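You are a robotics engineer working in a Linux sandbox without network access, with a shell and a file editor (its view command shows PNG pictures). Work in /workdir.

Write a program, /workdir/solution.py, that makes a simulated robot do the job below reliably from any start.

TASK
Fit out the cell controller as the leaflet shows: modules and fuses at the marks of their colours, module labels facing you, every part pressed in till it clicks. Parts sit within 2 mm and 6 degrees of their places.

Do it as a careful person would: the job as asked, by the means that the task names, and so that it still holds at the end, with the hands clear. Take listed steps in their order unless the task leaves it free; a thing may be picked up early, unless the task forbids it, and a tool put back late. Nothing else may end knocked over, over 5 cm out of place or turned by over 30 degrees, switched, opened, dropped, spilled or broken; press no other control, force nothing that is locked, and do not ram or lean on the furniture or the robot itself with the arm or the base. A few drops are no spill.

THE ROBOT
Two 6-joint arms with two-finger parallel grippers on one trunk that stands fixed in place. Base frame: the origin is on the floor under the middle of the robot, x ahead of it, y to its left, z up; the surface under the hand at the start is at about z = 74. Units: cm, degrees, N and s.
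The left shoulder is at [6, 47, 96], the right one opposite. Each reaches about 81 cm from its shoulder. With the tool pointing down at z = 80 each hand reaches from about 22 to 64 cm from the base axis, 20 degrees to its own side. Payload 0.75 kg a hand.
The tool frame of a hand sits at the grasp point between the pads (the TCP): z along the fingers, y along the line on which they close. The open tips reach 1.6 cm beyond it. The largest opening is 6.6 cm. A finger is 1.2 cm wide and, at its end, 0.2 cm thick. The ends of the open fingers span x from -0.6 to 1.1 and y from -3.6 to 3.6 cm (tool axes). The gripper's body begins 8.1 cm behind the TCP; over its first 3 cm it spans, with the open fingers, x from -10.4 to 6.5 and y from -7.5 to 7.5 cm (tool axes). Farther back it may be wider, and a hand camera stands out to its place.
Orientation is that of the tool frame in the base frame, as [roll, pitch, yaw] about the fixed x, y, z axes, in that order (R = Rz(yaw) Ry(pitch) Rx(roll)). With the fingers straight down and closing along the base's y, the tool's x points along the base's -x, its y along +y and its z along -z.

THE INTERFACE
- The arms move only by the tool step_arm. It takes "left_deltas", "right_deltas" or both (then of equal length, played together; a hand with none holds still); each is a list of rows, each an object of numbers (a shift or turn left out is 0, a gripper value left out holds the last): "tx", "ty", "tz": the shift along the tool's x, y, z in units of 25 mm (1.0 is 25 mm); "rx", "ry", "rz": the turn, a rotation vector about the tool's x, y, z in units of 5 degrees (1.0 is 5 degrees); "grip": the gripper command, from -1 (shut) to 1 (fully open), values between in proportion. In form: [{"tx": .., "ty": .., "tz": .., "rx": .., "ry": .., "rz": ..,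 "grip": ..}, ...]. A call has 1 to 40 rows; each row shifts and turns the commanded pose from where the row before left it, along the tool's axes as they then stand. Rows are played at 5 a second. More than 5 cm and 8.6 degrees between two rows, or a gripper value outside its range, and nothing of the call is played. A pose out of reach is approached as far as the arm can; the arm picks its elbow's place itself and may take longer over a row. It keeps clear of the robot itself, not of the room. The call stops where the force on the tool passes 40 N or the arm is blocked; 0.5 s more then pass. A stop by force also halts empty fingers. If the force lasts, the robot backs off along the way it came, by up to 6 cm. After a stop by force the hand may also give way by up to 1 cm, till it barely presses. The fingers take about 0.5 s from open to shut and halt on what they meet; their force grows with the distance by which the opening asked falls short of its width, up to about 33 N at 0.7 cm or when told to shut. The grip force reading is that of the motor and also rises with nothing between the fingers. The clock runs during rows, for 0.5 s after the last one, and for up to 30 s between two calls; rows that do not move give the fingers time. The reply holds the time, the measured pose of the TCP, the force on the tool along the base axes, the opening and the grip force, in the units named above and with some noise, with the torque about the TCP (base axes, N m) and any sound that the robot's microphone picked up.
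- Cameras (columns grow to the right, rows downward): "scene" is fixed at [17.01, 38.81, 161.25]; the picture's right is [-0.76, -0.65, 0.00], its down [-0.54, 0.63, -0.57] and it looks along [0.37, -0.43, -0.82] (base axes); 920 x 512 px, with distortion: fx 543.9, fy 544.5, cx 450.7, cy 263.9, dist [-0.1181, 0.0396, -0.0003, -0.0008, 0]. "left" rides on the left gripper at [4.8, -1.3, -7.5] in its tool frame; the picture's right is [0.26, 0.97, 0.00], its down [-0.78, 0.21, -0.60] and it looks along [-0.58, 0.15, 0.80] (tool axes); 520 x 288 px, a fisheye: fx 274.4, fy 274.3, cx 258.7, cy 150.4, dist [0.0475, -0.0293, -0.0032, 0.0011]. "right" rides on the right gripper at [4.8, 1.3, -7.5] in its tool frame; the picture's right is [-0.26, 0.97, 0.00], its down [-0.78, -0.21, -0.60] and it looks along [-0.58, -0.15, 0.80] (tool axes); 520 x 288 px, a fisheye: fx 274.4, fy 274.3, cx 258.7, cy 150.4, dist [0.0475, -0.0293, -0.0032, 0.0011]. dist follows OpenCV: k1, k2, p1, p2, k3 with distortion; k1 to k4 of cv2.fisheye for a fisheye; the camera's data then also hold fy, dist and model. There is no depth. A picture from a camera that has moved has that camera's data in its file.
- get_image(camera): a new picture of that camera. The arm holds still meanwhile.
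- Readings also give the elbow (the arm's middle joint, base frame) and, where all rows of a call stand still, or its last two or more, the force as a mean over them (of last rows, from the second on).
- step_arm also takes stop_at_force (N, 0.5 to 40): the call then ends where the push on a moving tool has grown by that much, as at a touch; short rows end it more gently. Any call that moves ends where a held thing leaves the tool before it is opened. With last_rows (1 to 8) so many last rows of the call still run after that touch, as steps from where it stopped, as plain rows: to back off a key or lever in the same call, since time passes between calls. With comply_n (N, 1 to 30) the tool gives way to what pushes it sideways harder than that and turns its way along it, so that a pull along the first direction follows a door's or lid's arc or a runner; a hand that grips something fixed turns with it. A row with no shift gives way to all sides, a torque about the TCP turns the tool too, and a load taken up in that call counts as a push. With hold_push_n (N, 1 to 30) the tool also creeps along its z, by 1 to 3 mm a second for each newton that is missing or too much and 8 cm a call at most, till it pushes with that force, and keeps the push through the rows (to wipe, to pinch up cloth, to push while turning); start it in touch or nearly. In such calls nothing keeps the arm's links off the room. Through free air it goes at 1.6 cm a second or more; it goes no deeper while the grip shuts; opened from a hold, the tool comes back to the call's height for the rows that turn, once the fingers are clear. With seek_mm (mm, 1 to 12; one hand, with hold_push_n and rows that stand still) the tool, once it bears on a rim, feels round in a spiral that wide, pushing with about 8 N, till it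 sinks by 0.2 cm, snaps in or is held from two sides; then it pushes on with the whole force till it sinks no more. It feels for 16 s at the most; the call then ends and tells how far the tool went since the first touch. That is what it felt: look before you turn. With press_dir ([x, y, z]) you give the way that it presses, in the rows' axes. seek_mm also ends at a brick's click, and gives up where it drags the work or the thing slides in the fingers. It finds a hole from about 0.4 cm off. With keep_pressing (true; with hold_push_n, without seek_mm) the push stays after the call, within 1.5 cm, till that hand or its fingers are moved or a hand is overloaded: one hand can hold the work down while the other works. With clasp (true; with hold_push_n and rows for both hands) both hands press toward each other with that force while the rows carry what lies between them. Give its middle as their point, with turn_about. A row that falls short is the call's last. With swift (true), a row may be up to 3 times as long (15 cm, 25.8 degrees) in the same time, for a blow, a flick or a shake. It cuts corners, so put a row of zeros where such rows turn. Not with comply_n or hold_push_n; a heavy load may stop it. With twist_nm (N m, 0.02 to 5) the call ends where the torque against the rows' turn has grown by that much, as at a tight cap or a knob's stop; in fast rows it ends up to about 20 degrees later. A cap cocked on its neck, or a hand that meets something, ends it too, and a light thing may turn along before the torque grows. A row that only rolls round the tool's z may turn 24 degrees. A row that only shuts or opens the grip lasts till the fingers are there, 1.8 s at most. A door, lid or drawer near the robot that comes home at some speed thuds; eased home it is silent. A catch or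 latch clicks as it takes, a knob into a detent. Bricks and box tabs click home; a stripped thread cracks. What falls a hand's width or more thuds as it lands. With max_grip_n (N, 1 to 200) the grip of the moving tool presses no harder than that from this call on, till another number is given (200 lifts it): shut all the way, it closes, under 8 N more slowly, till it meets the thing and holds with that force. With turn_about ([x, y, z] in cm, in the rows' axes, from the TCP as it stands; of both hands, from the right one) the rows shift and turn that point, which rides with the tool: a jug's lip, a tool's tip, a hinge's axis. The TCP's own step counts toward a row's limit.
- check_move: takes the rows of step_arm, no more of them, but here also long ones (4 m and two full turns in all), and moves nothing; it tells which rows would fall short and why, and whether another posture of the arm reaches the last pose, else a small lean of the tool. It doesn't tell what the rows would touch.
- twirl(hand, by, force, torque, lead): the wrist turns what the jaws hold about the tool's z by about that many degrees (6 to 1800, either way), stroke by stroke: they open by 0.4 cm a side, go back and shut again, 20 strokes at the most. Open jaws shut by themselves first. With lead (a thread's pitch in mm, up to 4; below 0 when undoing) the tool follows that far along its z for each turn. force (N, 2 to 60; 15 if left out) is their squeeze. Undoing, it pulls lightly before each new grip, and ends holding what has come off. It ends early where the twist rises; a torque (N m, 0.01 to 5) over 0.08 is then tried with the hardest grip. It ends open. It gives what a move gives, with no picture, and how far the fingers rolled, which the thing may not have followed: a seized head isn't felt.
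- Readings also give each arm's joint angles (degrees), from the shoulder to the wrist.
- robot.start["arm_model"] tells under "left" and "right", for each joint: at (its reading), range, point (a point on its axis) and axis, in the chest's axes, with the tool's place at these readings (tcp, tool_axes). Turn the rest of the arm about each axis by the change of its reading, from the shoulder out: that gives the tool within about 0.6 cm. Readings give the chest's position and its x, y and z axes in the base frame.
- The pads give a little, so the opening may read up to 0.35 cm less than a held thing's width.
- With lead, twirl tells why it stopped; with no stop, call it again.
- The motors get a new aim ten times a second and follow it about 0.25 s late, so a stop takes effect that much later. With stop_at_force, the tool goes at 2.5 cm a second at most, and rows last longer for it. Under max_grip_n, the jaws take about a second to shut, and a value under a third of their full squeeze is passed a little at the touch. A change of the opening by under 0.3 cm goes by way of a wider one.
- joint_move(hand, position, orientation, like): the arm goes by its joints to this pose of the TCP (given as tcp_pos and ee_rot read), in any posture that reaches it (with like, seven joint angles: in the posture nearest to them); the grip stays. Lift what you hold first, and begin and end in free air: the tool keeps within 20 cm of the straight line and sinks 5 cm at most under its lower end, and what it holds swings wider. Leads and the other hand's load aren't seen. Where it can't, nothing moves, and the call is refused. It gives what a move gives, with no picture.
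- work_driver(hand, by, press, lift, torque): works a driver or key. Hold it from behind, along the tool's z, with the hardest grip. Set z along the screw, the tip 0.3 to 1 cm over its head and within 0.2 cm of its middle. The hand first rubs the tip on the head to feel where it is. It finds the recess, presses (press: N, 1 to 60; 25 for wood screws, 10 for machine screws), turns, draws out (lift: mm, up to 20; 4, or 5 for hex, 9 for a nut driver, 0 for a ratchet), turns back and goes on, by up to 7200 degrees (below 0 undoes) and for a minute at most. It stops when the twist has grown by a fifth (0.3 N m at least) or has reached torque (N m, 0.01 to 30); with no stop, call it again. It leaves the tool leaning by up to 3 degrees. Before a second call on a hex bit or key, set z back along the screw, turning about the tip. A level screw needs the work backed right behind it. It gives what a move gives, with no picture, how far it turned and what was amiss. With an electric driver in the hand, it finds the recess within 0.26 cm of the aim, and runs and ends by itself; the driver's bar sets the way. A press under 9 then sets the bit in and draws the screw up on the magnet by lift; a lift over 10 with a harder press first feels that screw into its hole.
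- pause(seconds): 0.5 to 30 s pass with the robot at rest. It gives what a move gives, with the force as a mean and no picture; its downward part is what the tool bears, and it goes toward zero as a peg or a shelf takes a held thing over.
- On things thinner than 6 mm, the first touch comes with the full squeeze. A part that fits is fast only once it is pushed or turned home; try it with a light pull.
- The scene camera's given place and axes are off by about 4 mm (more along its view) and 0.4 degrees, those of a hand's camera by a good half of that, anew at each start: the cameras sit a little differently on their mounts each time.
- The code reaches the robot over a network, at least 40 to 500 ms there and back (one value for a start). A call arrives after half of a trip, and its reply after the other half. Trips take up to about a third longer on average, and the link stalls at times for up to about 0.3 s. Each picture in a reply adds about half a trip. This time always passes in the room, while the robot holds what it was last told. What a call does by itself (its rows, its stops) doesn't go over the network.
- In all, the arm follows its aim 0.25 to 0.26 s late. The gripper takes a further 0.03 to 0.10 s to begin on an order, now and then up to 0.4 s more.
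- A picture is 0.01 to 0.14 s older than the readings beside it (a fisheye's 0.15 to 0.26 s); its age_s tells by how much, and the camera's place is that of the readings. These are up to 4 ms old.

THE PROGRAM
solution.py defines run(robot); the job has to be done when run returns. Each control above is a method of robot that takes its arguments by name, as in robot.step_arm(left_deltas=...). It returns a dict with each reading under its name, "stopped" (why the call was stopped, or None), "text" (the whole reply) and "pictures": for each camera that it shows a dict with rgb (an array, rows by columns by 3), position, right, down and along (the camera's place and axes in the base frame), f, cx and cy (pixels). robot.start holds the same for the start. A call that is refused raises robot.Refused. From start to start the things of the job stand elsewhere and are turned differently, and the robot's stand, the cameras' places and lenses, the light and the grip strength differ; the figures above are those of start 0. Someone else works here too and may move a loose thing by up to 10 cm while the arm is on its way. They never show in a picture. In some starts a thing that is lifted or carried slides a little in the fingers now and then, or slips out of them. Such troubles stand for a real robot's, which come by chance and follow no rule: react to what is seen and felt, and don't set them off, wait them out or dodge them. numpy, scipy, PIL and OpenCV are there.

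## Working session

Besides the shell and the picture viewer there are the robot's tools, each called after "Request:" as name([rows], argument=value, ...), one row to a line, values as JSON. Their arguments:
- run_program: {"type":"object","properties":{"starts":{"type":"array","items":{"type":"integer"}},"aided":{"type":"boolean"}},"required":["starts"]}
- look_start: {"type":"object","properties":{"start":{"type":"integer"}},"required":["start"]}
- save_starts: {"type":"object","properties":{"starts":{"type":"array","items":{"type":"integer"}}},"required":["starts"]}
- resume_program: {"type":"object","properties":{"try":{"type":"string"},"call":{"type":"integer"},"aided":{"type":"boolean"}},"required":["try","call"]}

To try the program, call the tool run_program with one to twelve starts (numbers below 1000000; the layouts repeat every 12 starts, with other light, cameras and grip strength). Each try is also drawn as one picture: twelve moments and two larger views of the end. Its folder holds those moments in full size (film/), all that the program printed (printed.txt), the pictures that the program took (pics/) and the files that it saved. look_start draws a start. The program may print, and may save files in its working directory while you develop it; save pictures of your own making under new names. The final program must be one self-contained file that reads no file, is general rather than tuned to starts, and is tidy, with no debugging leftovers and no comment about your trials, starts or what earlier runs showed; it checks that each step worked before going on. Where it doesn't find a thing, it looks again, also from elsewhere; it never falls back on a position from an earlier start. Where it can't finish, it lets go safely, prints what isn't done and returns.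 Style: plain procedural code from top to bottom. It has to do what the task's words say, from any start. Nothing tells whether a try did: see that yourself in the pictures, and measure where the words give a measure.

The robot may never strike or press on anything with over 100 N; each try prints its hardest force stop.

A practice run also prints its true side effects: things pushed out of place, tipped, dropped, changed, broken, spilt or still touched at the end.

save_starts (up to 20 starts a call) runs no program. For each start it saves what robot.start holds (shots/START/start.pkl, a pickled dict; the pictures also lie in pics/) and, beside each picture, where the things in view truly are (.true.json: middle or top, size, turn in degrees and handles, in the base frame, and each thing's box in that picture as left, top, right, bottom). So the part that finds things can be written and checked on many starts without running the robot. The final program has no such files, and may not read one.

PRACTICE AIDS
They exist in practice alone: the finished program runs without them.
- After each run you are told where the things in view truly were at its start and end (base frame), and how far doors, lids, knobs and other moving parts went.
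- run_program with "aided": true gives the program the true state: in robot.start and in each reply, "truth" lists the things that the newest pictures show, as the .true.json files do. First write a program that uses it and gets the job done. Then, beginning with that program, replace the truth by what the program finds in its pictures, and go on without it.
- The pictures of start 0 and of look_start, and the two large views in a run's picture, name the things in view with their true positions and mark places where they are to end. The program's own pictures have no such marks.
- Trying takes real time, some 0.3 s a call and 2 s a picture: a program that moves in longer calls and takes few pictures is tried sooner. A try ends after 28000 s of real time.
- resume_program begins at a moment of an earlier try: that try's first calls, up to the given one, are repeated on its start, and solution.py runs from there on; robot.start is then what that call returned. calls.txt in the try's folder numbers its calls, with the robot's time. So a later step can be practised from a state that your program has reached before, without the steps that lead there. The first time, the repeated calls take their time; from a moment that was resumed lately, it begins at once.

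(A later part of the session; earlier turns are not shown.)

```bash
cd /workdir; cat src/g_plan.py src/j_main.py dev/dbg.py
```

```text
# ---------------------------------------------------------------- planning grasps

TIP = np.array([0.3, 0, 1.0])       # the middle of the fingertips' touch, in the tool frame
GRIP_POINTS = dict({name: [(0, 0, 4.8), (0, 0, 5.4), (-1.6, 0, 5.0), (1.3, 0, 5.0)] for name in MODULES},
                   plug=[(0, 0, 1.95)], relay=[(0, 0, 2.6), (0, 0, 3.4)], red=[(0, 0, 1.95)],
                   blue=[(0, 0, 1.95)], fibre=[(0, 0, 4.3)])
STAGING_COST = 6.0


def grasps_of(kind):
    """Tool poses in a part's frame, the width that each one grips, its cost, and whether it suits inserting."""
    poses, widths, costs, inserts = [], [], [], []
    for number, point in enumerate(GRIP_POINTS[kind]):
        for across, on_top in np.ndindex(2, 2):
            for angle in range(-180, 180, 5):
                insert = 10 <= (angle if on_top else -angle) <= 70 and (on_top or across)
                if (insert or angle % 15 == 0) and not (across and point[0]):
                    rotation = leaning(angle * DEG, across * np.pi / 2, on_top)
                    poses.append(pose(point - rotation @ TIP, rotation))
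                    widths.append(SIZE[kind][1 - across])
                    costs.append(min(number, 1) + 1.0 * bool(point[0]) + across * (1.0 + 2.0 * (kind in MODULES)))
                    inserts.append(insert)
    return np.array(poses), np.array(widths), np.array(costs), np.array(inserts, bool)


def posture_costs(cell, arm, tools):
    """What speaks against holding the tool at each of many poses; infinite where it cannot be done."""
    costs = np.full(len(tools), np.inf)
    i = np.flatnonzero(tools[:, 2, 2] < -0.17)
    hand = np.vstack([FINGER_POINTS[:8], BODY_POINTS[-24:]])
    lowest = tools[i, 2, :3] @ hand.T + tools[i, 2, 3:] - np.r_[[0.0] * 8, [BODY_RADIUS] * 24]
    i = i[lowest.min(1) > cell['table'] + 0.05]
    if len(i):
        q = joints_for(arm, tools[i])
        read = (q - arm['offset']) / DEG
        cost = (np.maximum(40 - read[:, 2], 0) / 8) ** 2 + (np.maximum(30 - read[:, 4], 0) / 12) ** 2
        cost += (np.maximum(read[:, 1] - 61, 0) / 3) ** 2 + (np.maximum(abs(read[:, 5]) - 160, 0) / 8) ** 2
        cost += (np.arccos(np.minimum(-tools[i, 2, 2], 1)) / (50 * DEG)) ** 2
        cost += 1.0 * (tools[i, 2, 0] < -0.1) + 0.7 * (read[:, 5] * arm['sign'] > 60)
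        costs[i] = np.where(joint_room(arm, q) > 4 * DEG, cost, np.inf)
    return costs


def widest_gap(cell, arm, tool, width, ignore):
    """How far the fingers can stand off a part on each side while they come down on it; 0 if not at all."""
    q = joints_for(arm, tool)
    way = np.vstack([q, straight(arm, q, shifted(tool, 6 * Z), 1.0)])
    for gap in np.minimum((1.0, 0.7, 0.45, 0.3), (6.6 - width) / 2):
        if clearance(cell, arm, way, width + 2 * gap, ignore) > (0.2 if gap > 0.4 else 0.1):
            return gap
    return 0.0


def staging_poses(cell, part, fallen):
    """Free places on the bench, in front of the backplane and near the part, to set it down for a new grip."""
    plate, kind = cell['plate']['pose'], part['kind']
    spots = apply(plate, grid_points(np.arange(-21, -10, 2.0), np.arange(-9, 16, 3.0), [0.0]))
    spots = np.vstack([spots, apply(plate, grid_points(np.arange(-18, 7, 6.0), [-28, -20, 20, 27], [0.0]))])
    others = [thing for thing in cell['things'] if thing is not part]
    room = distance_to(others, spots + 0.3 * Z) - np.hypot(*SIZE[kind][:2]) / 2
    keep = np.argsort(-np.minimum(room, 3.5), kind='stable')[:max(1, (room > 0.8).sum())]
    poses = [pose(spots[i], turn(Z, yaw * DEG)) for i in keep[:40] for yaw in (-45, -30, -15, 0, 15, 30)]
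    costs = [0.4 * max(0, 3.5 - room[i]) for i in keep[:40] for _ in range(6)]
    roomy = [i for i in keep if room[i] > 3][::4][:5] if fallen or abs(yaw_of(part['pose'])) > 60 * DEG else []
    for rest in resting_poses(kind, False) + resting_poses(kind, True)[:2] * bool(fallen):
        poses += [pose(spots[i], turn(Z, yaw * DEG)) @ rest for i in roomy for yaw in range(0, 360, 30)]
    return np.array(poses), np.r_[costs, np.ones(len(poses) - len(costs))]


def plan_move(cell, part, seat, direct=True):
    """The cheapest first leg of a part's way to its seat, which may lead over the bench for a new grip.

    Gives the arm, the grasp, its width, the fingers' gaps at both ends, the pose where the leg ends,
    whether that is the seat, and the cost of the whole way; or None.
    """
    grasps, widths, grasp_costs, inserts = grasps_of(part['kind'])
    stages, stage_costs = staging_poses(cell, part, lean_of(part['pose']) > 30 * DEG)
    places = np.array([part['pose'], shifted(seat, max(0, DEPTHS[part['kind']] - 1.1) * Z), *stages])
    tools = places[:, None] @ grasps
    costs = np.stack([posture_costs(cell, arm, tools.reshape(-1, 4, 4)).reshape(tools.shape[:2])
                      for arm in cell['arms']], 1) + grasp_costs / 2
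    entries = [entry_pose(arm, part['kind'], seat, 1, 0, 0.3) @ grasps for arm in cell['arms']]
    for side, arm in enumerate(cell['arms']):
        tilted = posture_costs(cell, arm, entries[side])
        costs[1, side] += np.where(inserts & np.isfinite(tilted), 0, np.inf)
    costs = costs.reshape(len(places), -1)
    usable = np.flatnonzero(np.isfinite(costs).any(0))
    costs, gaps = costs[:, usable], {}
    for _ in range(1500):
        onward, routes = costs[1], []
        for _ in range(4):
            leaving = costs[2:] + onward
            through = costs[2:] + (leaving.min(1) + stage_costs + STAGING_COST)[:, None]
            routes.append((costs[0] + onward + (0 if routes or direct else np.inf), leaving, through))
            onward = through.min(0)
            if routes[-1][0].min() < (len(routes) + 0.5) * STAGING_COST:
                break
        legs = int(np.argmin([route[0].min() for route in routes]))
        total, grasp = routes[legs][0].min(), routes[legs][0].argmin()
        if not np.isfinite(total):
            return None
        stops = [(0, grasp)]
        for _, leaving, through in routes[:legs][::-1]:
            stage = through[:, grasp].argmin()
            stops.append((stage + 2, grasp))
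            grasp = leaving[stage].argmin()
            stops.append((stage + 2, grasp))
        stops.append((1, grasp))
        settled = True
        for place, column in stops:
            if (place, column) not in gaps:
                side, g = divmod(usable[column], len(grasps))
                arm = cell['arms'][side]
                gap = widest_gap(cell, arm, tools[place, g], widths[g], [part])
                if place == 1 and clearance(cell, arm, joints_for(arm, entries[side][g]), widths[g], [part]) < 0.2:
                    gap = 0.0
                gaps[place, column] = gap
                wanted = 0.45 if place == 1 else min(1.0, (6.6 - widths[g]) / 2)
                costs[place, column] += (60 if place == 1 else 8) * max(0, wanted - gap) ** 2 if gap else np.inf
                settled &= gap >= wanted
        if settled:
            side, g = divmod(usable[stops[0][1]], len(grasps))
            return dict(arm=cell['arms'][side], grasp=grasps[g], width=widths[g], gaps=(gaps[stops[0]], gaps[stops[1]]),
                        goal=places[stops[1][0]], final=legs == 0, cost=total)
    return None


def job_list():
    """The parts in the leaflet's order, each with its seat on the backplane and the module that it sits in."""
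    top = RIM - FOOT + SIZE['power'][2]
    bays = dict(zip(MODULES, BAY_Y))
    jobs = [(name, name + ' module', (BAY_X, y, RIM), None) for name, y in bays.items()]
    jobs += [('fibre', name + ' transceiver', (BAY_X + x, bays['network'], top), 'network')
             for name, x in zip(('rear', 'front'), CAGE_X)]
    jobs += [('plug', 'plug of the %s module' % name, (BAY_X + SLOT_X, y, top), name)
             for name, y in bays.items() if name != 'network']
    jobs += [('relay', 'relay %d' % (i + 1), (ROW_X, y, RIM), None) for i, y in enumerate(RELAY_Y)]
    jobs += [(name, name + ' fuse', (ROW_X, y, RIM), None) for name, y in FUSE_Y.items()]
    return [dict(kind=kind, name=name, seat=pose(rim - DEPTHS[kind] * Z), host=host, part=None)
            for kind, name, rim, host in jobs]


# ---------------------------------------------------------------- the job

KINDS = ('power', 'network', 'drive', 'safety', 'holder', 'fibre', 'relay', 'plug', 'red', 'blue')


def take_stock(cell):
    """Calibrates each arm and lets it look over its half of the bench."""
    for arm in cell['arms'][::-1]:
        calibrate(cell, arm)
        survey(cell, arm, KINDS)
    del cell['zones']['unseen']
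    fence_leaflet(cell)


def lacking(cell, kind):
    """Whether fewer parts of a kind are known to lie about than are still to be fitted."""
    kinds = PALE if kind in PALE else [kind]
    return (sum(len(loose_parts(cell, each)) for each in kinds)
            < sum(job['kind'] in kinds and job['part'] is None for job in cell['jobs']))


def search(cell, kind):
    """Looks for a missing part, standing or fallen: where it was last, and then all over the bench."""
    near = cell.get('last_place', cell['plate']['pose'][:3, 3]) * [1, 1, 0] + (cell['table'] + 2) * Z
    arms = sorted(cell['arms'], key=lambda arm: np.linalg.norm(arm['shoulder'] - near))
    spots = [(arm, near + step) for arm in arms for step in (-3 * X, 7 * Y - 8 * X, -7 * Y - 8 * X)]
    spots += [(arm, spot) for shift in (0, 5) for arm in arms for spot in survey_spots(cell, arm, shift)]
    for arm, spot in spots:
        view = look_at(cell, arm, spot, 28, grip=-0.95) if lacking(cell, kind) else None
        for fallen in (False, True) if view else ():
            if lacking(cell, kind):
                note_parts(cell, view, ['holder'] * (kind == 'fibre') + [kind], fallen)
    fence_leaflet(cell)


def choose(cell, job):
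    """The next part to move, and the plan for it.

    That is the part which is easiest to bring to the job's seat, unless a small part stands
    behind the backplane: the modules would bar the way to it, so it is fetched forward first.
    """
    plate = cell['plate']['pose']
    for later in cell['jobs'][:len(MODULES) - 1:-1] if job['kind'] in MODULES else ():
        for part in loose_parts(cell, later['kind']):
            x, y, _ = apply(inverse(plate), middle_of(part))
            plan = x > 5 and abs(y) < 14.5 and plan_move(cell, part, plate @ later['seat'], direct=False)
            if plan:
                return plan, part
    plans = [(plan_move(cell, part, plate @ job['seat']), part) for part in loose_parts(cell, job['kind'])]
    return min(((plan, part) for plan, part in plans if plan), key=lambda pair: pair[0]['cost'], default=(None, None))


def recover(cell):
    """After a stop: draws the hand up, and sets down what it still holds."""
    arm = cell['out']
    if arm is None:
        return
    if arm['held']:
        cell['last_place'] = held_pose(arm)[:3, 3]
    lift(cell, arm, 5.0, 0.8)
    anchor(cell, arm)
    if arm['held'] and abs(arm['opening'] - arm['held']['width']) < 0.6:
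        put_aside(cell, arm)
    arm['held'] = None


def fit_part(cell, job):
    """Brings a part to its seat, in as many legs and attempts as that takes."""
    stopped, searches = False, 0
    for _ in range(12):
        try:
            if stopped:
                recover(cell)
            stopped = False
            if job['part'] is not None:
                return secure(cell, job)
            if lacking(cell, job['kind']) and searches < 4:
                search(cell, job['kind'])
                searches += 1 + 2 * lacking(cell, job['kind'])
            plan, part = choose(cell, job)
            if plan is None:
                return False
            cell['last_place'] = middle_of(part)
            if not pick(cell, part, plan):
                continue
            if not plan['final']:
                set_down(cell, plan['arm'], plan['goal'], plan['gaps'][1])
            elif not insert(cell, plan['arm'], job, plan['gaps'][1]):
                put_aside(cell, plan['arm'])
        except (RuntimeError, cell['robot'].Refused) as error:
            print('%s: %s' % (job['name'], error))
            stopped = True
    return False


def run(robot):
    cell = make_cell(robot)
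    open_cell(cell)
    take_stock(cell)
    work(cell)


def work(cell):
    for job in cell['jobs']:
        if job['part'] is None and not fit_part(cell, job):
            print('not done:', job['name'])
    if cell['out']:
        park(cell, cell['out'])
import pickle,time,sys
np.set_printoptions(linewidth=200,suppress=True,precision=2)
OUT=[None]
def P(*a):
    if OUT[0] is None: OUT[0]=open('out.txt','a')
    print(' '.join(map(str,a)).replace('np.float64','').replace('array','').replace('step_arm ',''),file=OUT[0],flush=True)
VIEWS=[]
def overlay(view,targets,others=(),s=2):
    im=cv2.resize(np.ascontiguousarray(view['rgb'][:,:,::-1]),None,fx=s,fy=s,interpolation=cv2.INTER_CUBIC)
    if len(targets):
        for u in visible_edges(view,list(targets),list(others),side=0.4)['pixels']: cv2.circle(im,tuple(np.rint((u+.5)*s-.5).astype(int)),1 if s>2 else 0,(255,0,255),-1)
    return im
def slim(view): return {k:v for k,v in view.items() if isinstance(k,str) and k not in('image','open','labels')}
def dump(cell,name):
    pickle.dump({k:v for k,v in cell.items() if k!='robot'},open(name,'wb'))
def wrap(name,after):
    f=globals()[name]
    def g(*a,**k):
        t=time.process_time();r=f(*a,**k);after(r,time.process_time()-t,*a,**k);return r
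    globals()[name]=g
NCALL=[0];LAST={}
class Spy:
    def __init__(s,r,n=0): s.r=r;s.start=r.start;s.Refused=r.Refused;NCALL[0]=n
    def __getattr__(s,k):
        def f(**kw):
            r=getattr(s.r,k)(**kw);NCALL[0]+=1
            if r.get('truth'): LAST['truth']=r['truth']
            if 'time_s' in r: LAST['t']=r['time_s']
            extra=[l for l in r['text'].split('\n') if l and not l.startswith(('time_s','left_','right_','chest','left joints','right joints'))]
            if extra and k!='get_image': P('  #',NCALL[0],k,' | '.join(extra)[:400])
            return r
        return f
def load(robot,name,n=0):
    cell=pickle.load(open('/workdir/runs/'+name,'rb'));cell['robot']=Spy(robot,n);return cell
def tpose(t): return pose([*t['centre'][:2],t['foot_top_z'][0]],turn(Z,(t['yaw']+90)*DEG))
def stock(cell):
    return '; '.join(f"{t['kind']} {t['pose'][0,3]:.1f} {t['pose'][1,3]:.1f} {yaw_of(t['pose'])/DEG:.0f} q{t['quality']:.2f} n{t['count']}" for t in sorted(loose_parts(cell),key=lambda t:t['kind']))
def save(view,name,targets=(),others=()):
    cv2.imwrite(name+'.png',overlay(view,targets,others));pickle.dump(slim(view),open(name+'.pkl','wb'))
def d6(A,B): return difference(A,B)/[.1,.1,.1,DEG,DEG,DEG]
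def true_of(part):
    m=middle_of(part);L=[t for t in LAST.get('truth',[]) if np.linalg.norm(t['centre']-m)<1.5]
    if not L: return ''
    t=min(L,key=lambda t:np.linalg.norm(t['centre']-m));return f"true-est {(t['centre']-m)*10} tilt {t.get('tilt')}/{lean_of(part['pose'])/DEG:.0f}"
def trace():
    def corner(arm,seat):
        k=arm['held']['kind'];return d6(held_pose(arm),seat)
    S={}
    def mp(r,t,cell,arm,goal,pace,learn=False):
        if 'seat' in S and arm['held']:
            k=arm['held']['kind'];way=np.array([-1,-arm['sign'],0]);c=way*[*FEET[k],0]/2;w=apply(S['seat'],c+way*.05+DEPTHS[k]*Z)
            P('  mv',NCALL[0],'aim',((apply(goal,c)-w)*10*(way+Z)).round(1),'at',((apply(held_pose(arm),c)-w)*10*(way+Z)).round(1),'rot',d6(held_pose(arm),S['seat'])[3:].round(1),'F',arm['force'])
    wrap('move_part',mp)
    def ms(r,t,cell,arm,view,job):
        S['seat']=r;P(' seat',NCALL[0],d6(r,cell['plate']['pose']@job['seat']));mv=r@inverse(cell['plate']['pose']@job['seat'])
        save(view,f's{NCALL[0]}',[arm['held']]*bool(arm['held'])+moved([t for t in cell['things'] if 'merit' not in t],mv))
    wrap('measure_seat',ms)
    mh=measure_hold
    def mh2(cell,arm,view):
        old=arm['held']['in_hand'];view['prior']=(arm['side'],arm['held']['kind'],old,arm['opening']);f=mh(cell,arm,view);T=tool_of(arm);P(' hold',NCALL[0],round(f['share'],2),f['count'],d6(T@arm['held']['in_hand'],T@old),true_of(arm['held']));return f
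    globals()['measure_hold']=mh2
    wrap('choose',lambda r,t,cell,job:(S.pop('seat',0),dump(cell,f'cell{NCALL[0]}.pkl'),P('CHOOSE',NCALL[0],LAST.get('t'),job['name'],round(t,1),r[0] and (r[0]['arm']['side'],r[0]['final'],round(np.arccos(min(1,-(r[1]['pose']@r[0]['grasp'])[2,2]))/DEG),float(r[0]['width']),np.array(r[0]['gaps']),apply(r[0]['grasp'],TIP),r[1]['pose'][:3,3],r[0]['goal'][:3,3],round(r[0]['cost'],1)))))
    wrap('pick',lambda r,t,cell,part,plan:P(' pick',NCALL[0],r,plan['arm']['opening'],r and apply(inverse(part['in_hand']),TIP)))
    wrap('spot_part',lambda r,t,cell,arm,part:P(' spot',NCALL[0],r,part['pose'][:3,3],round(yaw_of(part['pose'])/DEG,1),round(t,1)))
    lg=let_go
    def lg2(cell,arm,gap,thing):
        if 'seat' in S:
            P(' seated',d6(held_pose(arm),S['seat']))
            if SEATED:
                v=look(cell,arm);v['tool']=tool_of(arm);v['opening']=arm['opening'];v['part']=dict(arm['held'],pose=held_pose(arm));v['seat']=S['seat'];save(v,f'z{NCALL[0]}_'+arm['held']['kind'])
        lg(cell,arm,gap,thing)
    globals()['let_go']=lg2
    wrap('insert',lambda r,t,cell,arm,job,gap:(S.pop('seat',0),P('RESULT',job['name'],r,cell['sounds'],cell['unlatched'])))
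    wrap('press_home',lambda r,t,cell,job:P('REPRESS',NCALL[0],job['name'],cell['sounds'],cell['unlatched']))
    wrap('search',lambda r,t,cell,kind:P('SEARCH',NCALL[0],kind,round(t),lacking(cell,kind),[(p['pose'][:3,3],p['pose'][2,:3],round(p['quality'],2)) for p in loose_parts(cell,kind)]))
    wrap('take_stock',lambda r,t,cell:P('STOCK',NCALL[0],round(t),cell['plate']['pose'][:3,3],[a['offset']/DEG for a in cell['arms']],stock(cell)))
    wrap('press',lambda r,t,cell,arm:P('  press',NCALL[0],arm['held'] and 'seat' in S and d6(held_pose(arm),S['seat']),'q1',(arm['read'][1]/DEG).round(1)))
    wrap('grip_suits',lambda r,t,cell,arm,job:r or P(' UNSUITED'))
    wrap('set_down',lambda r,t,cell,arm,goal,gap:P(' down',NCALL[0],cell['things'][-1]['pose'][:3,3]))
    rc=recover
    def rc2(cell): P('RECOVER',NCALL[0]);dump(cell,f'stop{NCALL[0]}.pkl');rc(cell)
    globals()['recover']=rc2
    mc=make_cell
    globals()['make_cell']=lambda robot:mc(Spy(robot))
SEATED=False
def getview(run,n,side,cell,opening):
    import json,glob
    f=glob.glob(f'/workdir/runs/{run}/pics/*_{side}.png');f=sorted(f)[n] if n<0 else [x for x in f if int(x.split('/')[-1].split('_')[0])==n][0];j=json.load(open(f[:-3]+'json'));p=dict(j,rgb=cv2.imread(f)[:,:,::-1].copy())
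    arm=cell['arms'][side=='right'];arm['read']=solve_joints(arm,camera_pose(p)@inverse(arm['mount']),arm['read']);T=tool_of(arm)
    return make_view(p,T@mount_of(arm),cell['table'],T,opening)
```

```bash
cd /workdir; cat src/d_kin.py src/f_find.py
```

```text
# ---------------------------------------------------------------- arm kinematics

JOINTS = [0, 1, 3, 4, 5, 6]
STIFFNESS = np.array([120, 330, 280, 45, 85, 20])       # N m for a radian
LEARNING = np.array([0.6, 0.7, 0.35, 0.35, 0.35, 0.35])
SAG = np.array([0, 1.5, 0.65, 0, 0, 0]) * DEG            # how far the joints rest beyond their aim
PLAY = np.array([0.35, 0.9, 0.25, 0.15, 0.15, 0.25]) * DEG  # how far they trail it either way


def make_arm(robot, side):
    """The state of one arm. Joint angles are signed as on the right arm."""
    model, start = robot.start['arm_model'][side], robot.start
    points = np.array(model['point'], float)
    upper = points[3] - points[1]
    sign = 1 if side == 'right' else -1
    signs = np.array([sign, 1, 1, sign, 1, sign])
    limits = np.sort(np.array(model['range'])[JOINTS] * signs[:, None]) * DEG
    axes = [[-sign * .256, .9667, 0], [-.776, -sign * .2055, -.5965], [-.5766, -sign * .1528, .8026]]
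    arm = dict(side=side, sign=sign, low=limits[:, 0], high=limits[:, 1],
               shoulder=points[1] + start['chest position'], upper=np.linalg.norm(upper),
               bend=np.arctan2(np.hypot(*upper[:2]), upper[2]) - model['at'][1] * DEG,
               fore=np.linalg.norm(points[5] - points[3]), hand=np.linalg.norm(model['tcp'] - points[5]),
               mount=pose([4.765, sign * 1.26, -7.5], Rotation.from_matrix(np.transpose(axes)).as_matrix()),
               offset=np.zeros(6), mount_error=np.zeros(6), heading=np.ones(6), sag=SAG, play=PLAY, held=None, grip=1.0,
               read=np.array(start[side + '_joint angles'])[JOINTS] * signs * DEG, signs=signs)
    arm['bias'] = (camera_pose(start['pictures'][side]) @ inverse(arm['mount']))[:3, 3] - start[side + '_tcp_pos']
    take_reading(arm, start)
    arm['command'] = arm['read'].copy()
    return arm


def chain(arm, q):
    """The tool's pose, and each joint's axis and a point on it, for one or many joint vectors."""
    q = np.moveaxis(q, -1, 0)
    waist = turn(Z, q[0])
    elbow = arm['shoulder'] + arm['upper'] * (waist @ turn(Y, q[1] + arm['bend']))[..., 2]
    fore = waist @ turn(Y, q[1] + q[2])
    wrist = elbow + arm['fore'] * fore[..., 2]
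    hand = fore @ turn(Z, q[3]) @ turn(Y, q[4])
    shoulder = arm['shoulder'] + 0 * wrist
    axes = np.stack([Z + 0 * wrist, waist[..., 1], waist[..., 1], fore[..., 2], hand[..., 1], hand[..., 2]], -2)
    pivots = np.stack([shoulder, shoulder, elbow, wrist, wrist, wrist], -2)
    return pose(wrist + arm['hand'] * hand[..., 2], hand @ turn(Z, q[5])), axes, pivots


def forward(arm, q):
    return chain(arm, q)[0]


def jacobian(arm, q, point):
    _, axes, pivots = chain(arm, q)
    return np.vstack([np.cross(axes, point - pivots).T, axes.T])


def solve_joints(arm, T, near=None):
    """Joint vectors for one or many tool poses, with the wrist bent the way that `near` has it."""
    to_wrist = T[..., :3, 3] - arm['hand'] * T[..., :3, 2] - arm['shoulder']
    x, y, z = np.moveaxis(to_wrist, -1, 0)
    a, b = arm['upper'], arm['fore']
    elbow = np.arccos(np.clip((x * x + y * y + z * z - a * a - b * b) / (2 * a * b), -1, 1))
    waist = np.arctan2(y, x)
    lift = np.arctan2(np.hypot(x, y), z) - np.arctan2(b * np.sin(elbow), a + b * np.cos(elbow))
    rest = np.swapaxes(turn(Z, waist) @ turn(Y, lift + elbow), -1, -2) @ T[..., :3, :3]
    way = 1 if near is None or near[4] >= 0 else -1
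    roll = np.arctan2(way * rest[..., 1, 2], way * rest[..., 0, 2])
    pitch = way * np.arccos(np.clip(rest[..., 2, 2], -1, 1))
    spin = np.arctan2(way * rest[..., 2, 1], -way * rest[..., 2, 0])
    q = np.stack([waist, lift - arm['bend'], elbow + arm['bend'], roll, pitch, spin], -1)
    return q if near is None else near + wrapped(q - near)


def take_reading(arm, reply):
    side = arm['side']
    rotation = Rotation.from_euler('xyz', reply[side + '_ee_rot'], degrees=True).as_matrix()
    arm['read'] = solve_joints(arm, pose(reply[side + '_tcp_pos'] + arm['bias'], rotation), arm['read'])
    arm['opening'] = reply[side + '_opening']
    arm['force'] = np.array(reply[side + '_wrist_force'], float)


def joints_of(arm):
    """Where the joints truly are: the readings plus the offsets that the calibration found."""
    return arm['read'] + arm['offset']


def tool_of(arm):
    return forward(arm, joints_of(arm))


def mount_of(arm):
    return arm['mount'] @ pose(arm['mount_error'][:3], turn(arm['mount_error'][3:], 1.0))


def leaning(pitch, heading=0.0, camera_on_top=True):
    """The tool's axes with the fingers leaning from straight down toward `heading`, closing level."""
    roll = turn(Z, np.pi if camera_on_top else 0.0)
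    return turn(Z, heading) @ turn(Y, np.pi - pitch) @ roll


def joint_room(arm, q):
    """How far joint vectors stay inside the joints' ranges and short of a straight elbow or wrist.

    The shoulder counts as having more room, since it sags beyond its aim.
    """
    read = q - arm['offset']
    return np.minimum(np.minimum(read - arm['low'], arm['high'] + 2 * SAG - read).min(-1),
                      np.minimum(read[..., 2] - arm['bend'] - 6 * DEG, read[..., 4] - 8 * DEG))


def joints_for(arm, T):
    q = solve_joints(arm, T)
    return wrapped(q - arm['offset']) + arm['offset']


# ---------------------------------------------------------------- keeping clear of things

def grid_points(*axes):
    return np.stack(np.meshgrid(*axes, indexing='ij'), -1).reshape(-1, len(axes))


def finger_points():
    rows = []
    for z in (1.55, 1.1, 0.7, 0.3, -0.1, -0.5, -0.9, -1.4, -2, -2.8, -3.6):
        t = (1.6 - z) / 5.2
        rows.append(grid_points(np.linspace(-0.4 - 1.2 * t, 1.05 + 1.3 * t, 4), [0.4 * t, 0.25 + 2.3 * t], [z]))
    return np.vstack(rows + [grid_points([-2.8, -1, 1, 2.8], [0.5, 2.5], [-4.8, -6, -7.5])])


FINGER = [np.array([(0.13, 0, 1.4), (0.91, 0, 1.45), (-0.23, 0.1, 1.0), (0.93, 0.37, 1.1), (-2.84, 0.98, -6.8),
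                    (2.33, 0.4, -3.9), (-1.37, 2, -3.3), (2.13, 2.42, -4.3)]),
          np.array([(2 + 0.88 * np.cos(a), y, -5.25 + 0.88 * np.sin(a))
                    for a in np.arange(10) * np.pi / 5 for y in (0.52, 2.44)]),
          grid_points([-1.5, 2.3], [0.52, 2.44], [-8.1, -6])]
FINGER_POINTS = finger_points()
BODY_POINTS = np.vstack([grid_points([-2, 2], np.linspace(-7, 7, 9), [-8.6, -10.6]),
                         grid_points([3.5, 6], [-2.5, 0, 2.5], [-7.5, -10.6]),
                         [(x, y, z) for x, z in ((-4, -11), (-6, -10.8), (-7.8, -10.4), (-9.5, -10), (-10.3, -11.6),
                                                 (-8, -13.5)) for y in (-2, -0.7, 0.7, 2)]])
BODY_RADIUS, LINK_RADIUS = 0.6, 4.5


def box_points(kind, spacing=0.6):
    """Points on a part's surface, in its own frame."""
    size = np.array(SIZE[kind])
    points = grid_points(*(np.linspace(-0.5, 0.5, int(s / spacing) + 2) for s in size))
    return (points[abs(points).max(1) > 0.49] + [0, 0, 0.5]) * size


def zone(place, box):
    return dict(kind='plate', pose=place, solids=np.array([box]))


def distance_to(things, points):
    """Each point's distance from the nearest of the things; negative inside one."""
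    nearest = np.full(points.shape[:-1], np.inf)
    for thing in things:
        local = apply(inverse(thing['pose']), points)
        for solid in thing.get('solids', SHAPES[thing['kind']]['solids']):
            out = np.maximum(solid[:3] - local, local - solid[3:])
            nearest = np.minimum(nearest, np.linalg.norm(np.maximum(out, 0), axis=-1) + np.minimum(out.max(-1), 0))
    return nearest


def clearance(cell, arm, q, opening, ignore=(), load=None):
    """The least gap between the arm (and a load in its fingers) and the room, over joint vectors."""
    tool, _, pivots = chain(arm, np.atleast_2d(q))
    fingers = np.vstack([(FINGER_POINTS + [0, opening / 2, 0]) * [1, side, 1] for side in (-1, 1)])
    groups = [(apply(tool, fingers), 0.0), (apply(tool, BODY_POINTS), BODY_RADIUS),
              (apply(tool, np.outer([-14, -17, -20], Z)), LINK_RADIUS),
              (pivots[:, 2:3] + (pivots[:, 3:4] - pivots[:, 2:3]) * np.linspace(0, 1, 6)[:, None], LINK_RADIUS)]
    if load is not None:
        groups.append((apply(tool @ load['in_hand'], box_points(load['kind'], 1.5)), 0.0))
    points = np.concatenate([p for p, _ in groups], 1)
    radius = np.concatenate([np.full(p.shape[1], r) for p, r in groups])
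    things = [t for t in (*cell['things'], *cell['zones'].values()) if not any(t is other for other in (*ignore, load))]
    return (np.minimum(distance_to(things, points), points[..., 2] - cell['table']) - radius).min()


# ---------------------------------------------------------------- finding the parts

HUES = dict(mat=[(88, 125, 98), (100, 136, 108)], neutral=[(128, 140, 130), (134, 138, 122)],
            blue=[(54, 97, 150)], yellow=[(195, 180, 45)], orange=[(205, 125, 50)], red=[(165, 45, 38)],
            purple=[(130, 75, 160)], green=[(55, 128, 60), (82, 138, 86)])
HUE_OF = dict(power='neutral', network='blue', input='neutral', drive='neutral', safety='yellow', plug='green',
              relay='orange', red='red', blue='blue', fibre='purple', holder='neutral')
GREYS = dict(drive=(0, 125), holder=(0, 125), power=(100, 400), input=(100, 400))
PALE = ('power', 'input')


def hue_table():
    """For every colour, in 64 steps a channel, the hue that it is nearest to in shade or gloss."""
    def features(rgb):
        return (rgb - rgb.mean(-1, keepdims=True)) / (rgb.max(-1, keepdims=True) + 25)
    colours = features(grid_points(*[np.arange(2, 256, 4.0)] * 3)).astype('f4')
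    nearest = []
    for name, paints in HUES.items():
        glosses = (0,) if name in ('mat', 'green') else (0, 25)
        samples = [np.multiply(p, shade) + gloss for p in paints for shade in (0.45, 1.0) for gloss in glosses]
        nearest.append(np.min([((colours - features(s)) ** 2).sum(1) for s in samples], 0))
    return np.argmin(nearest, 0).astype(np.uint8).reshape(64, 64, 64)


HUE_TABLE = hue_table()


def hue_map(view, hue):
    """1 where a picture shows a hue. A plug's row of buttons counts as part of its green."""
    if 'hues' not in view:
        view['hues'] = HUE_TABLE[tuple(np.moveaxis(np.clip(view['image'] / 4, 0, 63).astype(int), -1, 0))]
    shown = (view['hues'] == list(HUES).index(hue)).astype('f4')
    if hue == 'green':
        shown = cv2.morphologyEx(shown, cv2.MORPH_CLOSE, np.ones((9, 9)))
    return shown * view['open']


def resting_poses(kind, fallen):
    """How a part stands on a level surface, or the ways that it can lie there, about its middle."""
    size = np.array(SIZE[kind])
    ways = [np.eye(3)]
    if fallen:
        ways = [turn(X, np.pi / 2), turn(Y, np.pi / 2), turn(X, np.pi)]
        ways += [turn(Y, -np.pi / 2)] * (kind in MODULES)
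    return [pose(abs(R[2] @ size) / 2 * Z, R) @ pose(-size[2] / 2 * Z) for R in ways]


def middle_of(part):
    return apply(part['pose'], SIZE[part['kind']][2] / 2 * Z)


def paint_check(view, part, others):
    """The share of a part's painted faces that show its hue, and the brightness of their upper ones."""
    kind, origin = part['kind'], view['camera'][:3, 3]
    paint, centre = np.array(PAINT[kind], float), SIZE[kind][2] * 0.6 * Z
    points = (box_points(kind, 0.45) - centre) * 0.85 + centre
    if kind == 'fibre':
        points = grid_points([-0.45, 0.45], np.linspace(-0.5, 0.5, 5), [4.75, 4.95])
    leds = grid_points([-2.4, -2.26], [-0.8, 0, 0.8], [6.07]) if kind in MODULES else points[:0]
    points = apply(part['pose'], np.vstack([points, leds]))
    pixels = project(view, points)
    _, colour, owner = cast_rays(view, unit(points - origin), [part] + others)
    shown = (owner == 0) & (read_pixels(view['open'], pixels) > 0.99)
    painted, lit = (shown & (unit(colour) @ unit(np.array(p, float)) > 0.99999) for p in (paint, PAINT['led']))
    if painted.sum() < 8:
        return np.nan, 0.0
    light = (colour[:, 1] / paint[1])[painted]
    brightness = read_pixels(view['image'], pixels[painted])[:, 1] / light
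    share = read_pixels(hue_map(view, HUE_OF[kind]), pixels[painted]).mean()
    if kind in MODULES and part['pose'][2, 2] > 0.9:
        glow = read_pixels(view['image'], pixels[lit]) if lit.any() else np.ones((1, 3))
        share *= 1 if np.median(glow[:, 1] / (glow[:, [0, 2]].max(1) + 1)) > 1.25 else 0.4
    return share, np.median(brightness[light > min(0.9, light.max() - 0.01)])


def refit(view, part, others, shift=0.5, twist=8 * DEG, reaches=(5, 3, 2), lean=0.2 * DEG):
    """A part that rests on the bench, fitted anew, with 'quality' from 0 to 1 for how well it shows."""
    fit = fit_edges(view, [part], others, middle_of(part), [shift, shift, 0.1, lean, lean, twist], reaches)
    part = dict(part, pose=fit['move'] @ part['pose'], count=fit['count'])
    share, part['brightness'] = paint_check(view, part, others)
    low, high = GREYS.get(part['kind'], (0, 999))
    least_count, full_share = (8, 0.9) if part['kind'] == 'fibre' else (14, 0.6)
    part['quality'] = 0.0
    if share > 0 and fit['count'] >= least_count and low <= part['brightness'] < high:
        part['quality'] = fit['share'] * min(1, share / full_share) * (1 - 0.1 * fit['scatter'])
    return part


def spots_of(view, kind, height, others):
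    """Places where the picture shows a patch of a part's hue that no known thing explains."""
    scale, shown = 4, hue_map(view, HUE_OF[kind])
    if kind in GREYS:
        low, high = GREYS[kind]
        shown *= (view['image'][..., 1] > 0.45 * low) & (view['image'][..., 1] < high)
    for thing in others:
        for solid in SHAPES[thing['kind']]['solids'] if 'merit' not in thing else ():
            corners = project(view, apply(thing['pose'], grid_points(*np.linspace(solid[:3], solid[3:], 5).T)))
            cv2.fillConvexPoly(shown, cv2.convexHull(np.rint(corners).astype(np.int32)), 0)
    patch, points = from_above(view, shown, height, scale)
    window = int(0.9 * min(SIZE[kind][:2]) * scale) | 1
    near = cv2.GaussianBlur(cv2.blur(patch, (window, window)), (0, 0), window / 3)
    strong = (near > (0.2 if kind == 'fibre' else 0.4)) & (cv2.blur(patch, (14 * scale + 1,) * 2) < 0.45)
    strong &= np.linalg.norm((points - view['camera'][:3, 3])[..., :2], axis=-1) < 1.3 * (
        view['camera'][2, 3] - view['table'])
    spots, points = [], points[strong][np.argsort(-near[strong])]
    while len(points):
        spots.append(points[0])
        points = points[np.linalg.norm(points - points[0], axis=1) > min(SIZE[kind][:2])]
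    return spots


def find_parts(view, kind, others, fallen=False, near=None, radius=12):
    """All parts of a kind that a view shows, the clearest first, apart from the known `others`."""
    found, holders = [], [thing for thing in others if thing['kind'] == 'holder']
    for rest in resting_poses(kind, fallen):
        top = apply(rest, box_points(kind))[:, 2].max()
        for spot in spots_of(view, kind, top if kind == 'fibre' else 0.8 * top, others):
            sure = [part for part in found if part['quality'] > 0.8]
            if near is not None and np.linalg.norm((spot - near)[:2]) > radius:
                continue
            if distance_to(sure, spot) < 0.8 or distance_to(others, spot - 0.3 * top * Z) < -0.2:
                continue
            part = dict(kind=kind, pose=shifted(rest, [*spot[:2], view['table']]))
            reach = 2.8 if kind == 'fibre' and fallen else 0.32 * max(SIZE[kind][:2]) + 0.2
            quarters = np.arange(-45, 315 if fallen or kind in MODULES else 135, 10).reshape(-1, 9) * DEG
            for holder in holders if kind == 'fibre' and not fallen else ():
                if distance_to([holder], part['pose'][:3, 3] + Z) < 0.3:
                    part['pose'], quarters = shifted(part['pose'], HOLDER_FLOOR * Z), [[yaw_of(holder['pose'])]]
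            for angles in quarters:
                score, move = search_edges(view, [part], others, Z, middle_of(part), angles, (X, Y), reach)
                if score > 0.2:
                    found.append(refit(view, moved([part], move)[0], others))
    kept = []
    for part in sorted(found, key=lambda p: -p['quality']):
        if part['quality'] > 0.55 and distance_to(kept, middle_of(part)) > 0.3:
            if part['pose'][0, 0] < 0 and not fallen and kind not in MODULES:
                part['pose'] = part['pose'] @ pose(rotation=turn(Z, np.pi))
            kept.append(part)
    return kept


def forget(cell, thing):
    cell['things'] = [other for other in cell['things'] if other is not thing]


def loose_parts(cell, kind=None):
    return [thing for thing in cell['things'] if 'merit' in thing and kind in (None, thing['kind'])]


def note_parts(cell, view, kinds, fallen=False, near=None, radius=12):
    """Brings what is known of the loose things up to date with a view. Gives those that it shows."""
    for thing in loose_parts(cell):
        others = [other for other in cell['things'] if other is not thing]
        close = np.linalg.norm(middle_of(thing) - view['camera'][:3, 3]) < 35
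        if close and thing['kind'] != 'fibre' and paint_check(view, thing, others)[0] < 0.15:
            forget(cell, thing)
    shown = []
    for kind in kinds:
        others = [t for t in cell['things'] if 'merit' not in t or any(t is s for s in shown)
                  or t['kind'] == 'holder' != kind]
        if kind == 'holder':
            caps = spots_of(view, 'fibre', SIZE['fibre'][2], others)
            parts = [part for cap in caps[:2] for part in find_parts(view, kind, others, near=cap, radius=4)
                     if distance_to([part], cap - 3.5 * Z) < 0][:1]
        else:
            parts = find_parts(view, kind, others, fallen, near, radius)
        for part in parts:
            part['merit'] = part['quality'] ** 2 * np.sqrt(part['count'])
            rivals = [t for t in loose_parts(cell) if {t['kind'], kind} != {'holder', 'fibre'}
                      and min(distance_to([t], middle_of(part)), distance_to([part], middle_of(t))) < 0.4]
            twins = [t for t in rivals if t['kind'] == kind or {t['kind'], kind} == set(PALE)]
            part['shades'] = twins[0]['shades'] if twins else []
            part['shades'].append(part['brightness'])
            if all(part['merit'] > (0.7 if any(t is twin for twin in twins) else 1.0) * t['merit'] for t in rivals):
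                for rival in rivals:
                    forget(cell, rival)
                cell['things'].append(part)
                shown.append(part)
    name_pale_modules(cell)
    return shown


def name_pale_modules(cell):
    """The grey and the white module differ in brightness alone, which is surest in comparison."""
    pale = sorted((t for t in loose_parts(cell) if t['kind'] in PALE), key=lambda t: np.median(t['shades']))
    missing = [kind for kind in PALE if not any(t['kind'] == kind and 'merit' not in t for t in cell['things'])]
    for rank, thing in enumerate(pale):
        thing['kind'] = missing[rank] if len(pale) == len(missing) else PALE[int(np.median(thing['shades']) > 180)]


def survey_spots(cell, arm, shift=0.0):
    """Points to look at that cover an arm's half of the bench."""
    middle = cell['plate']['pose'][1, 3]
    return [np.array([x + shift, middle - arm['sign'] * (aside - shift), cell['table'] + 2])
            for x, aside in ((42, 4), (42, 19), (42, 32), (54, 31), (64, 28), (57, 18))]


def survey(cell, arm, kinds):
    """Looks over an arm's half of the bench, with the fingers shut so that they hide little."""
    for spot in survey_spots(cell, arm):
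        view = look_at(cell, arm, spot, 28, grip=-0.95)
        if view:
            note_parts(cell, view, kinds)
```

```bash
cd /workdir; cat src/c_vision.py; cat dev/ed.py
```

```text
# ---------------------------------------------------------------- fitting shapes to pictures

CONTRAST = (1.6 * np.eye(3) - 0.8 / 3).astype('f4')     # gloss and shade make hue a surer cue than brightness


def camera_pose(picture):
    axes = np.transpose([picture['right'], picture['down'], picture['along']])
    return pose(picture['position'], Rotation.from_matrix(axes).as_matrix())


def project(view, points):
    """Pixels of points in the base frame."""
    x, y, z = np.moveaxis((points - view['camera'][:3, 3]) @ view['camera'][:3, :3], -1, 0)
    d = view['dist']
    if view['model'] == 'fisheye':
        radius = np.hypot(x, y) + 1e-12
        angle = np.minimum(np.arctan2(radius, z), 1.4)
        a2 = angle * angle
        scale = angle * (1 + a2 * (d[0] + a2 * (d[1] + a2 * (d[2] + a2 * d[3])))) / radius
        u, v = x * scale, y * scale
    else:
        a, b = x / np.maximum(z, 1), y / np.maximum(z, 1)
        r2 = a * a + b * b
        scale = 1 + r2 * (d[0] + r2 * (d[1] + r2 * d[4]))
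        u = a * scale + 2 * d[2] * a * b + d[3] * (r2 + 2 * a * a)
        v = b * scale + 2 * d[3] * a * b + d[2] * (r2 + 2 * b * b)
    return np.stack([u * view['f'] + view['cx'], v * view['fy'] + view['cy']], -1)


def read_pixels(image, pixels):
    grid = pixels.reshape(len(pixels), -1, 2).astype(np.float32)
    values = cv2.remap(image, grid[..., 0], grid[..., 1], cv2.INTER_LINEAR, borderMode=cv2.BORDER_CONSTANT)
    return values.reshape(pixels.shape[:-1] + image.shape[2:])


def hit_boxes(origin, slopes, low, high):
    """Where rays enter boxes, and where they pass each pair of faces."""
    a, b = (low - origin) * slopes[:, None], (high - origin) * slopes[:, None]
    near, far = np.minimum(a, b), np.maximum(a, b)
    enter = np.maximum(np.maximum(near[..., 0], near[..., 1]), near[..., 2])
    leave = np.minimum(np.minimum(far[..., 0], far[..., 1]), far[..., 2])
    return np.where((enter <= leave) & (enter > 0), enter, np.inf), near


def cast_rays(view, rays, things):
    """For rays from the camera: the distance, the expected colour and which thing they meet."""
    origin = view['camera'][:3, 3]
    distance = (view['table'] - 0.3 - origin[2]) / np.minimum(rays[:, 2], -1e-3)
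    colour = np.tile(np.array(PAINT['mat'], float), (len(rays), 1))
    owner = np.full(len(rays), -1)
    for index, thing in enumerate(things):
        shape, T = SHAPES[thing['kind']], thing['pose']
        start, local = apply(inverse(T), origin), rays @ T[:3, :3]
        slopes = 1 / np.where(abs(local) < 1e-9, 1e-9, local)
        i = np.flatnonzero(hit_boxes(start, slopes, shape['bounds'][:3], shape['bounds'][3:])[0][:, 0] < distance)
        if len(i):
            enter, near = hit_boxes(*(a.astype('f4') for a in (start, slopes[i], shape['low'], shape['high'])))
            each, box = np.arange(len(i)), enter.argmin(1)
            first, axis = enter[each, box], near[each, box].argmax(1)
            keep = first < distance[i]
            i, box, axis = i[keep], box[keep], axis[keep]
            light = 0.6 - 0.4 * np.sign(local[i, axis]) * T[2, axis]
            distance[i], colour[i], owner[i] = first[keep], shape['colour'][box] * light[:, None], index
    return distance, colour, owner


def visible_edges(view, targets, others, gap=3.0, side=2.2, hidden_too=False):
    """Points on the targets' edges, `gap` pixels apart, that should show as clean colour steps."""
    things, origin = targets + others, view['camera'][:3, 3]
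    shapes = [SHAPES[t['kind']] for t in targets]
    points = np.vstack([apply(t['pose'], s['points']) for t, s in zip(targets, shapes)])
    tangent = np.vstack([t['pose'][:3, :3].T[s['along']] for t, s in zip(targets, shapes)])
    rank = np.concatenate([s['rank'] for s in shapes])
    pixels = project(view, points)
    step = project(view, points + 0.1 * tangent) - pixels
    length, distance = np.linalg.norm(step, axis=1) + 1e-9, np.linalg.norm(points - origin, axis=1)
    rays = (points - origin) / distance[:, None]
    keep = rank % 2 ** np.clip(np.round(np.log2(gap / length)), 0, 5).astype(int) == 0
    keep &= (rays @ view['camera'][:3, 2] > 0.3) & (length > 0.025 * view['f'] / distance)
    if not hidden_too:
        keep &= read_pixels(view['open'], pixels) > 0.99
    i = np.flatnonzero(keep)
    i = i[cast_rays(view, rays[i], things)[0] > distance[i] - 0.03]
    across = unit(np.cross(rays[i], tangent[i])) / view['f']
    _, colour, owner = cast_rays(view, np.vstack([rays[i] + s * across for s in (-side, -0.3, 0.3, side)]), things)
    colour, owner = colour.reshape(4, -1, 3), owner.reshape(4, -1)[1:3]
    normal = np.stack([-step[i, 1], step[i, 0]], 1) / length[i, None]
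    normal *= np.sign(((project(view, origin + rays[i] + across) - pixels[i]) * normal).sum(1))[:, None]
    jumps = np.linalg.norm(np.diff(colour, axis=0), axis=2)
    keep = (jumps[1] > 18) & (jumps[0] < 14) & (jumps[2] < 14) & ((owner >= 0) & (owner < len(targets))).any(0)
    return dict(points=points[i[keep]], pixels=pixels[i[keep]], normal=normal[keep],
                change=unit((colour[2] - colour[1]) @ CONTRAST)[keep], steel=(colour[1:3, keep, 0] < 0).any(0))


def match_edges(view, edges, reach):
    """How far along its normal each edge really lies (pixels), and how clearly it shows."""
    steps = np.arange(-reach - 1, reach + 1.01, 0.5)
    line = read_pixels(view['contrast'], edges['pixels'][:, None] + steps[:, None] * edges['normal'][:, None])
    slope = line[:, 3:] + line[:, 2:-1] - line[:, 1:-2] - line[:, :-3]
    steps = (steps[3:] + steps[:-3]) / 2
    size = np.linalg.norm(slope, axis=2)
    strength = np.where(edges['steel'][:, None], size, (slope * edges['change'][:, None]).sum(2))
    agree = (strength / (size + 1e-6))[:, 1:-1]
    before, here, after = strength[:, :-2], strength[:, 1:-1], strength[:, 2:]
    peak = (here >= before) & (here > after) & (here > 6) & (agree > 0.5)
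    score = peak * np.sqrt(abs(here)) * agree ** 2 / (1 + (steps[1:-1] / (0.7 * reach)) ** 2)
    best = np.arange(len(score)), score.argmax(1)
    a, b, c = before[best], here[best], after[best]
    offset = steps[best[1] + 1] + 0.25 * np.clip((a - c) / np.minimum(a - 2 * b + c, -1e-6), -1, 1)
    return offset, peak[best] * np.minimum(b / 30, 1)


def moved(things, move):
    return [dict(thing, pose=move @ thing['pose']) for thing in things]


def fit_edges(view, targets, others, about, spread, reaches, move=np.eye(4), axes=np.eye(3)):
    """The rigid move of the targets that lays their edges best on those in the picture.

    `spread` is how far they may be off: shifts along `axes`, and turns about these at the point `about`.
    The result tells the move, its covariance, and how many and what share of the edges were found.
    """
    both = np.kron(np.eye(2), axes)
    prior = both @ np.diag(1 / np.square(spread)) @ both.T
    result = dict(move=move, covariance=np.linalg.inv(prior), count=0, share=0.0, scatter=1.0)
    for reach in reaches:
        edges = visible_edges(view, moved(targets, move), others)
        if len(edges['points']) < 8:
            return dict(result, count=0, share=0.0)
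        offset, clarity = match_edges(view, edges, reach)
        normal, rest = edges['normal'], apply(inverse(move), edges['points'])
        wanted = edges['pixels'] + offset[:, None] * normal
        for _ in range(4):
            points, centre = apply(move, rest), apply(move, about)
            pixels = project(view, points)
            error = ((wanted - pixels) * normal).sum(1)
            slope = np.stack([((project(view, points + 1e-3 * e) - pixels) * normal).sum(1) for e in (X, Y, Z)], 1)
            J = 1e3 * np.hstack([slope, np.cross(points - centre, slope)])
            weight = clarity / (1 + (error / (0.25 * reach)) ** 2)
            covariance = np.linalg.inv((J.T * weight) @ J + prior)
            so_far = np.r_[centre - about, rotvec(move[:3, :3])]
            move = nudged(move, covariance @ ((J.T * weight) @ error - prior @ so_far), centre)
        found = (abs(error) < 1) & (clarity > 0)
        result = dict(move=move, covariance=covariance, count=int(found.sum()), share=found.mean(),
                      scatter=np.minimum(abs(error), 1).mean())
    return result


def slopes_of(view, blur):
    """The picture's colour slopes along columns and rows, nearly of unit length where they are clear."""
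    key = 'slopes', round(blur, 1)
    if key not in view:
        image = cv2.GaussianBlur(view['contrast'], (0, 0), key[1])
        slopes = np.dstack([cv2.Sobel(image, -1, 1, 0), cv2.Sobel(image, -1, 0, 1)]) / 8
        slopes *= (view['open'] / np.sqrt((slopes * slopes).sum(2) + 9))[..., None]
        view[key] = np.pad(slopes, ((1, 1), (1, 1), (0, 0)))
    return view[key]


def score_edges(view, edges, pixels, blur):
    """How well the edges agree with the picture, for many ways to lay them on it."""
    slopes = slopes_of(view, blur)
    column, row = np.moveaxis(np.rint(pixels + 1).astype(int), -1, 0)
    seen = slopes[np.clip(row, 0, slopes.shape[0] - 1), np.clip(column, 0, slopes.shape[1] - 1)]
    expected = np.hstack([edges['change'] * edges['normal'][:, :1], edges['change'] * edges['normal'][:, 1:]])
    score = np.einsum('...nc,nc->...', seen, (expected * ~edges['steel'][:, None]).astype('f4'))
    (nx, ny), steel = edges['normal'][edges['steel']].T[..., None], seen[..., edges['steel'], :]
    across, along = steel[..., :3] * nx + steel[..., 3:] * ny, steel[..., :3] * ny - steel[..., 3:] * nx
    return score + (np.linalg.norm(across, axis=-1) - np.linalg.norm(along, axis=-1)).sum(-1)


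def search_edges(view, targets, others, axis, about, angles, ways, reach, count=13):
    """The best of many moves of the targets: turns about an axis, and shifts along two ways."""
    grid = np.linspace(-reach, reach, count)
    pitch = (grid[1] - grid[0]) * view['f'] / np.linalg.norm(about - view['camera'][:3, 3])
    best = 0.0, np.eye(4)
    for angle in angles:
        move = nudged(np.eye(4), np.r_[0, 0, 0, angle * axis], about)
        edges = visible_edges(view, moved(targets, move), others, max(3, pitch * 2), 1.0, hidden_too=True)
        if len(edges['points']) >= 8:
            u, v = ((project(view, edges['points'] + 0.1 * way) - edges['pixels']) / 0.1 for way in ways)
            pixels = edges['pixels'] + grid[:, None, None, None] * u + grid[:, None, None] * v
            score = score_edges(view, edges, pixels, max(1.0, 0.6 * pitch)) / len(edges['points'])
            i, j = np.unravel_index(score.argmax(), score.shape)
            if score[i, j] > best[0]:
                best = score[i, j], shifted(move, grid[i] * ways[0] + grid[j] * ways[1])
    return best


def finger_outlines(opening):
    """The corners of the convex pieces that make up both fingers, in the tool frame."""
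    return [piece * [1, side, 1] + [0, side * opening / 2, 0] for side in (-1, 1) for piece in FINGER]


def make_view(picture, camera, table, tool=None, opening=None):
    """A picture made ready for fitting; 'open' is 1 where neither a finger nor the border is."""
    view = dict(picture, camera=camera, table=table)
    view['image'] = cv2.GaussianBlur(picture['rgb'].astype('f4'), (0, 0), 0.6)
    covered = np.zeros(picture['rgb'].shape[:2], np.uint8)
    if tool is not None:
        blend = np.linspace(0, 1, 6)[:, None, None, None]
        for corners in finger_outlines(opening):
            points = apply(tool, (corners[:, None] * blend + corners * (1 - blend)).reshape(-1, 3))
            points = points[(points - camera[:3, 3]) @ camera[:3, 2] > 0.3]
            cv2.fillConvexPoly(covered, cv2.convexHull(np.rint(project(view, points)).astype(np.int32)), 1)
        covered = cv2.dilate(covered, cv2.getStructuringElement(cv2.MORPH_ELLIPSE, (11, 11)))
    view['open'] = np.pad(1 - covered[3:-3, 3:-3], 3).astype('f4')
    mat = view['image'][view['open'] > 0]
    greenness = mat[:, 1] / (mat[:, [0, 2]].max(1) + 1)
    mat = mat[(greenness > 1.1) & (greenness > np.percentile(greenness, 60))]
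    if len(mat) > 500:
        view['image'] *= np.array(PAINT['mat'], 'f4') / np.median(mat, 0)
    view['contrast'] = view['image'] @ CONTRAST
    view['image'] = np.where(picture['rgb'] > 247, np.maximum(view['image'], 225), view['image'])
    return view


def sub(f,a,b,n=1):
    f='/workdir/src/'+f;s=open(f).read();assert s.count(a)>=1,(f,a[:60]);assert n==0 or s.count(a)==n,(f,a[:60],s.count(a));open(f,'w').write(s.replace(a,b))
def redef(f,name,text):
    import re
    f='/workdir/src/'+f;s=open(f).read();m=re.search(r'^def %s\(.*?(?=^\S|\Z)'%name,s,re.S|re.M)
    i=m.start();j=re.compile(r'^\S',re.M).search(s,s.index('\n',i));j=j.start() if j else len(s)
    open(f,'w').write(s[:i]+(text.strip('\n')+'\n\n\n' if text else '')+s[j:])
```

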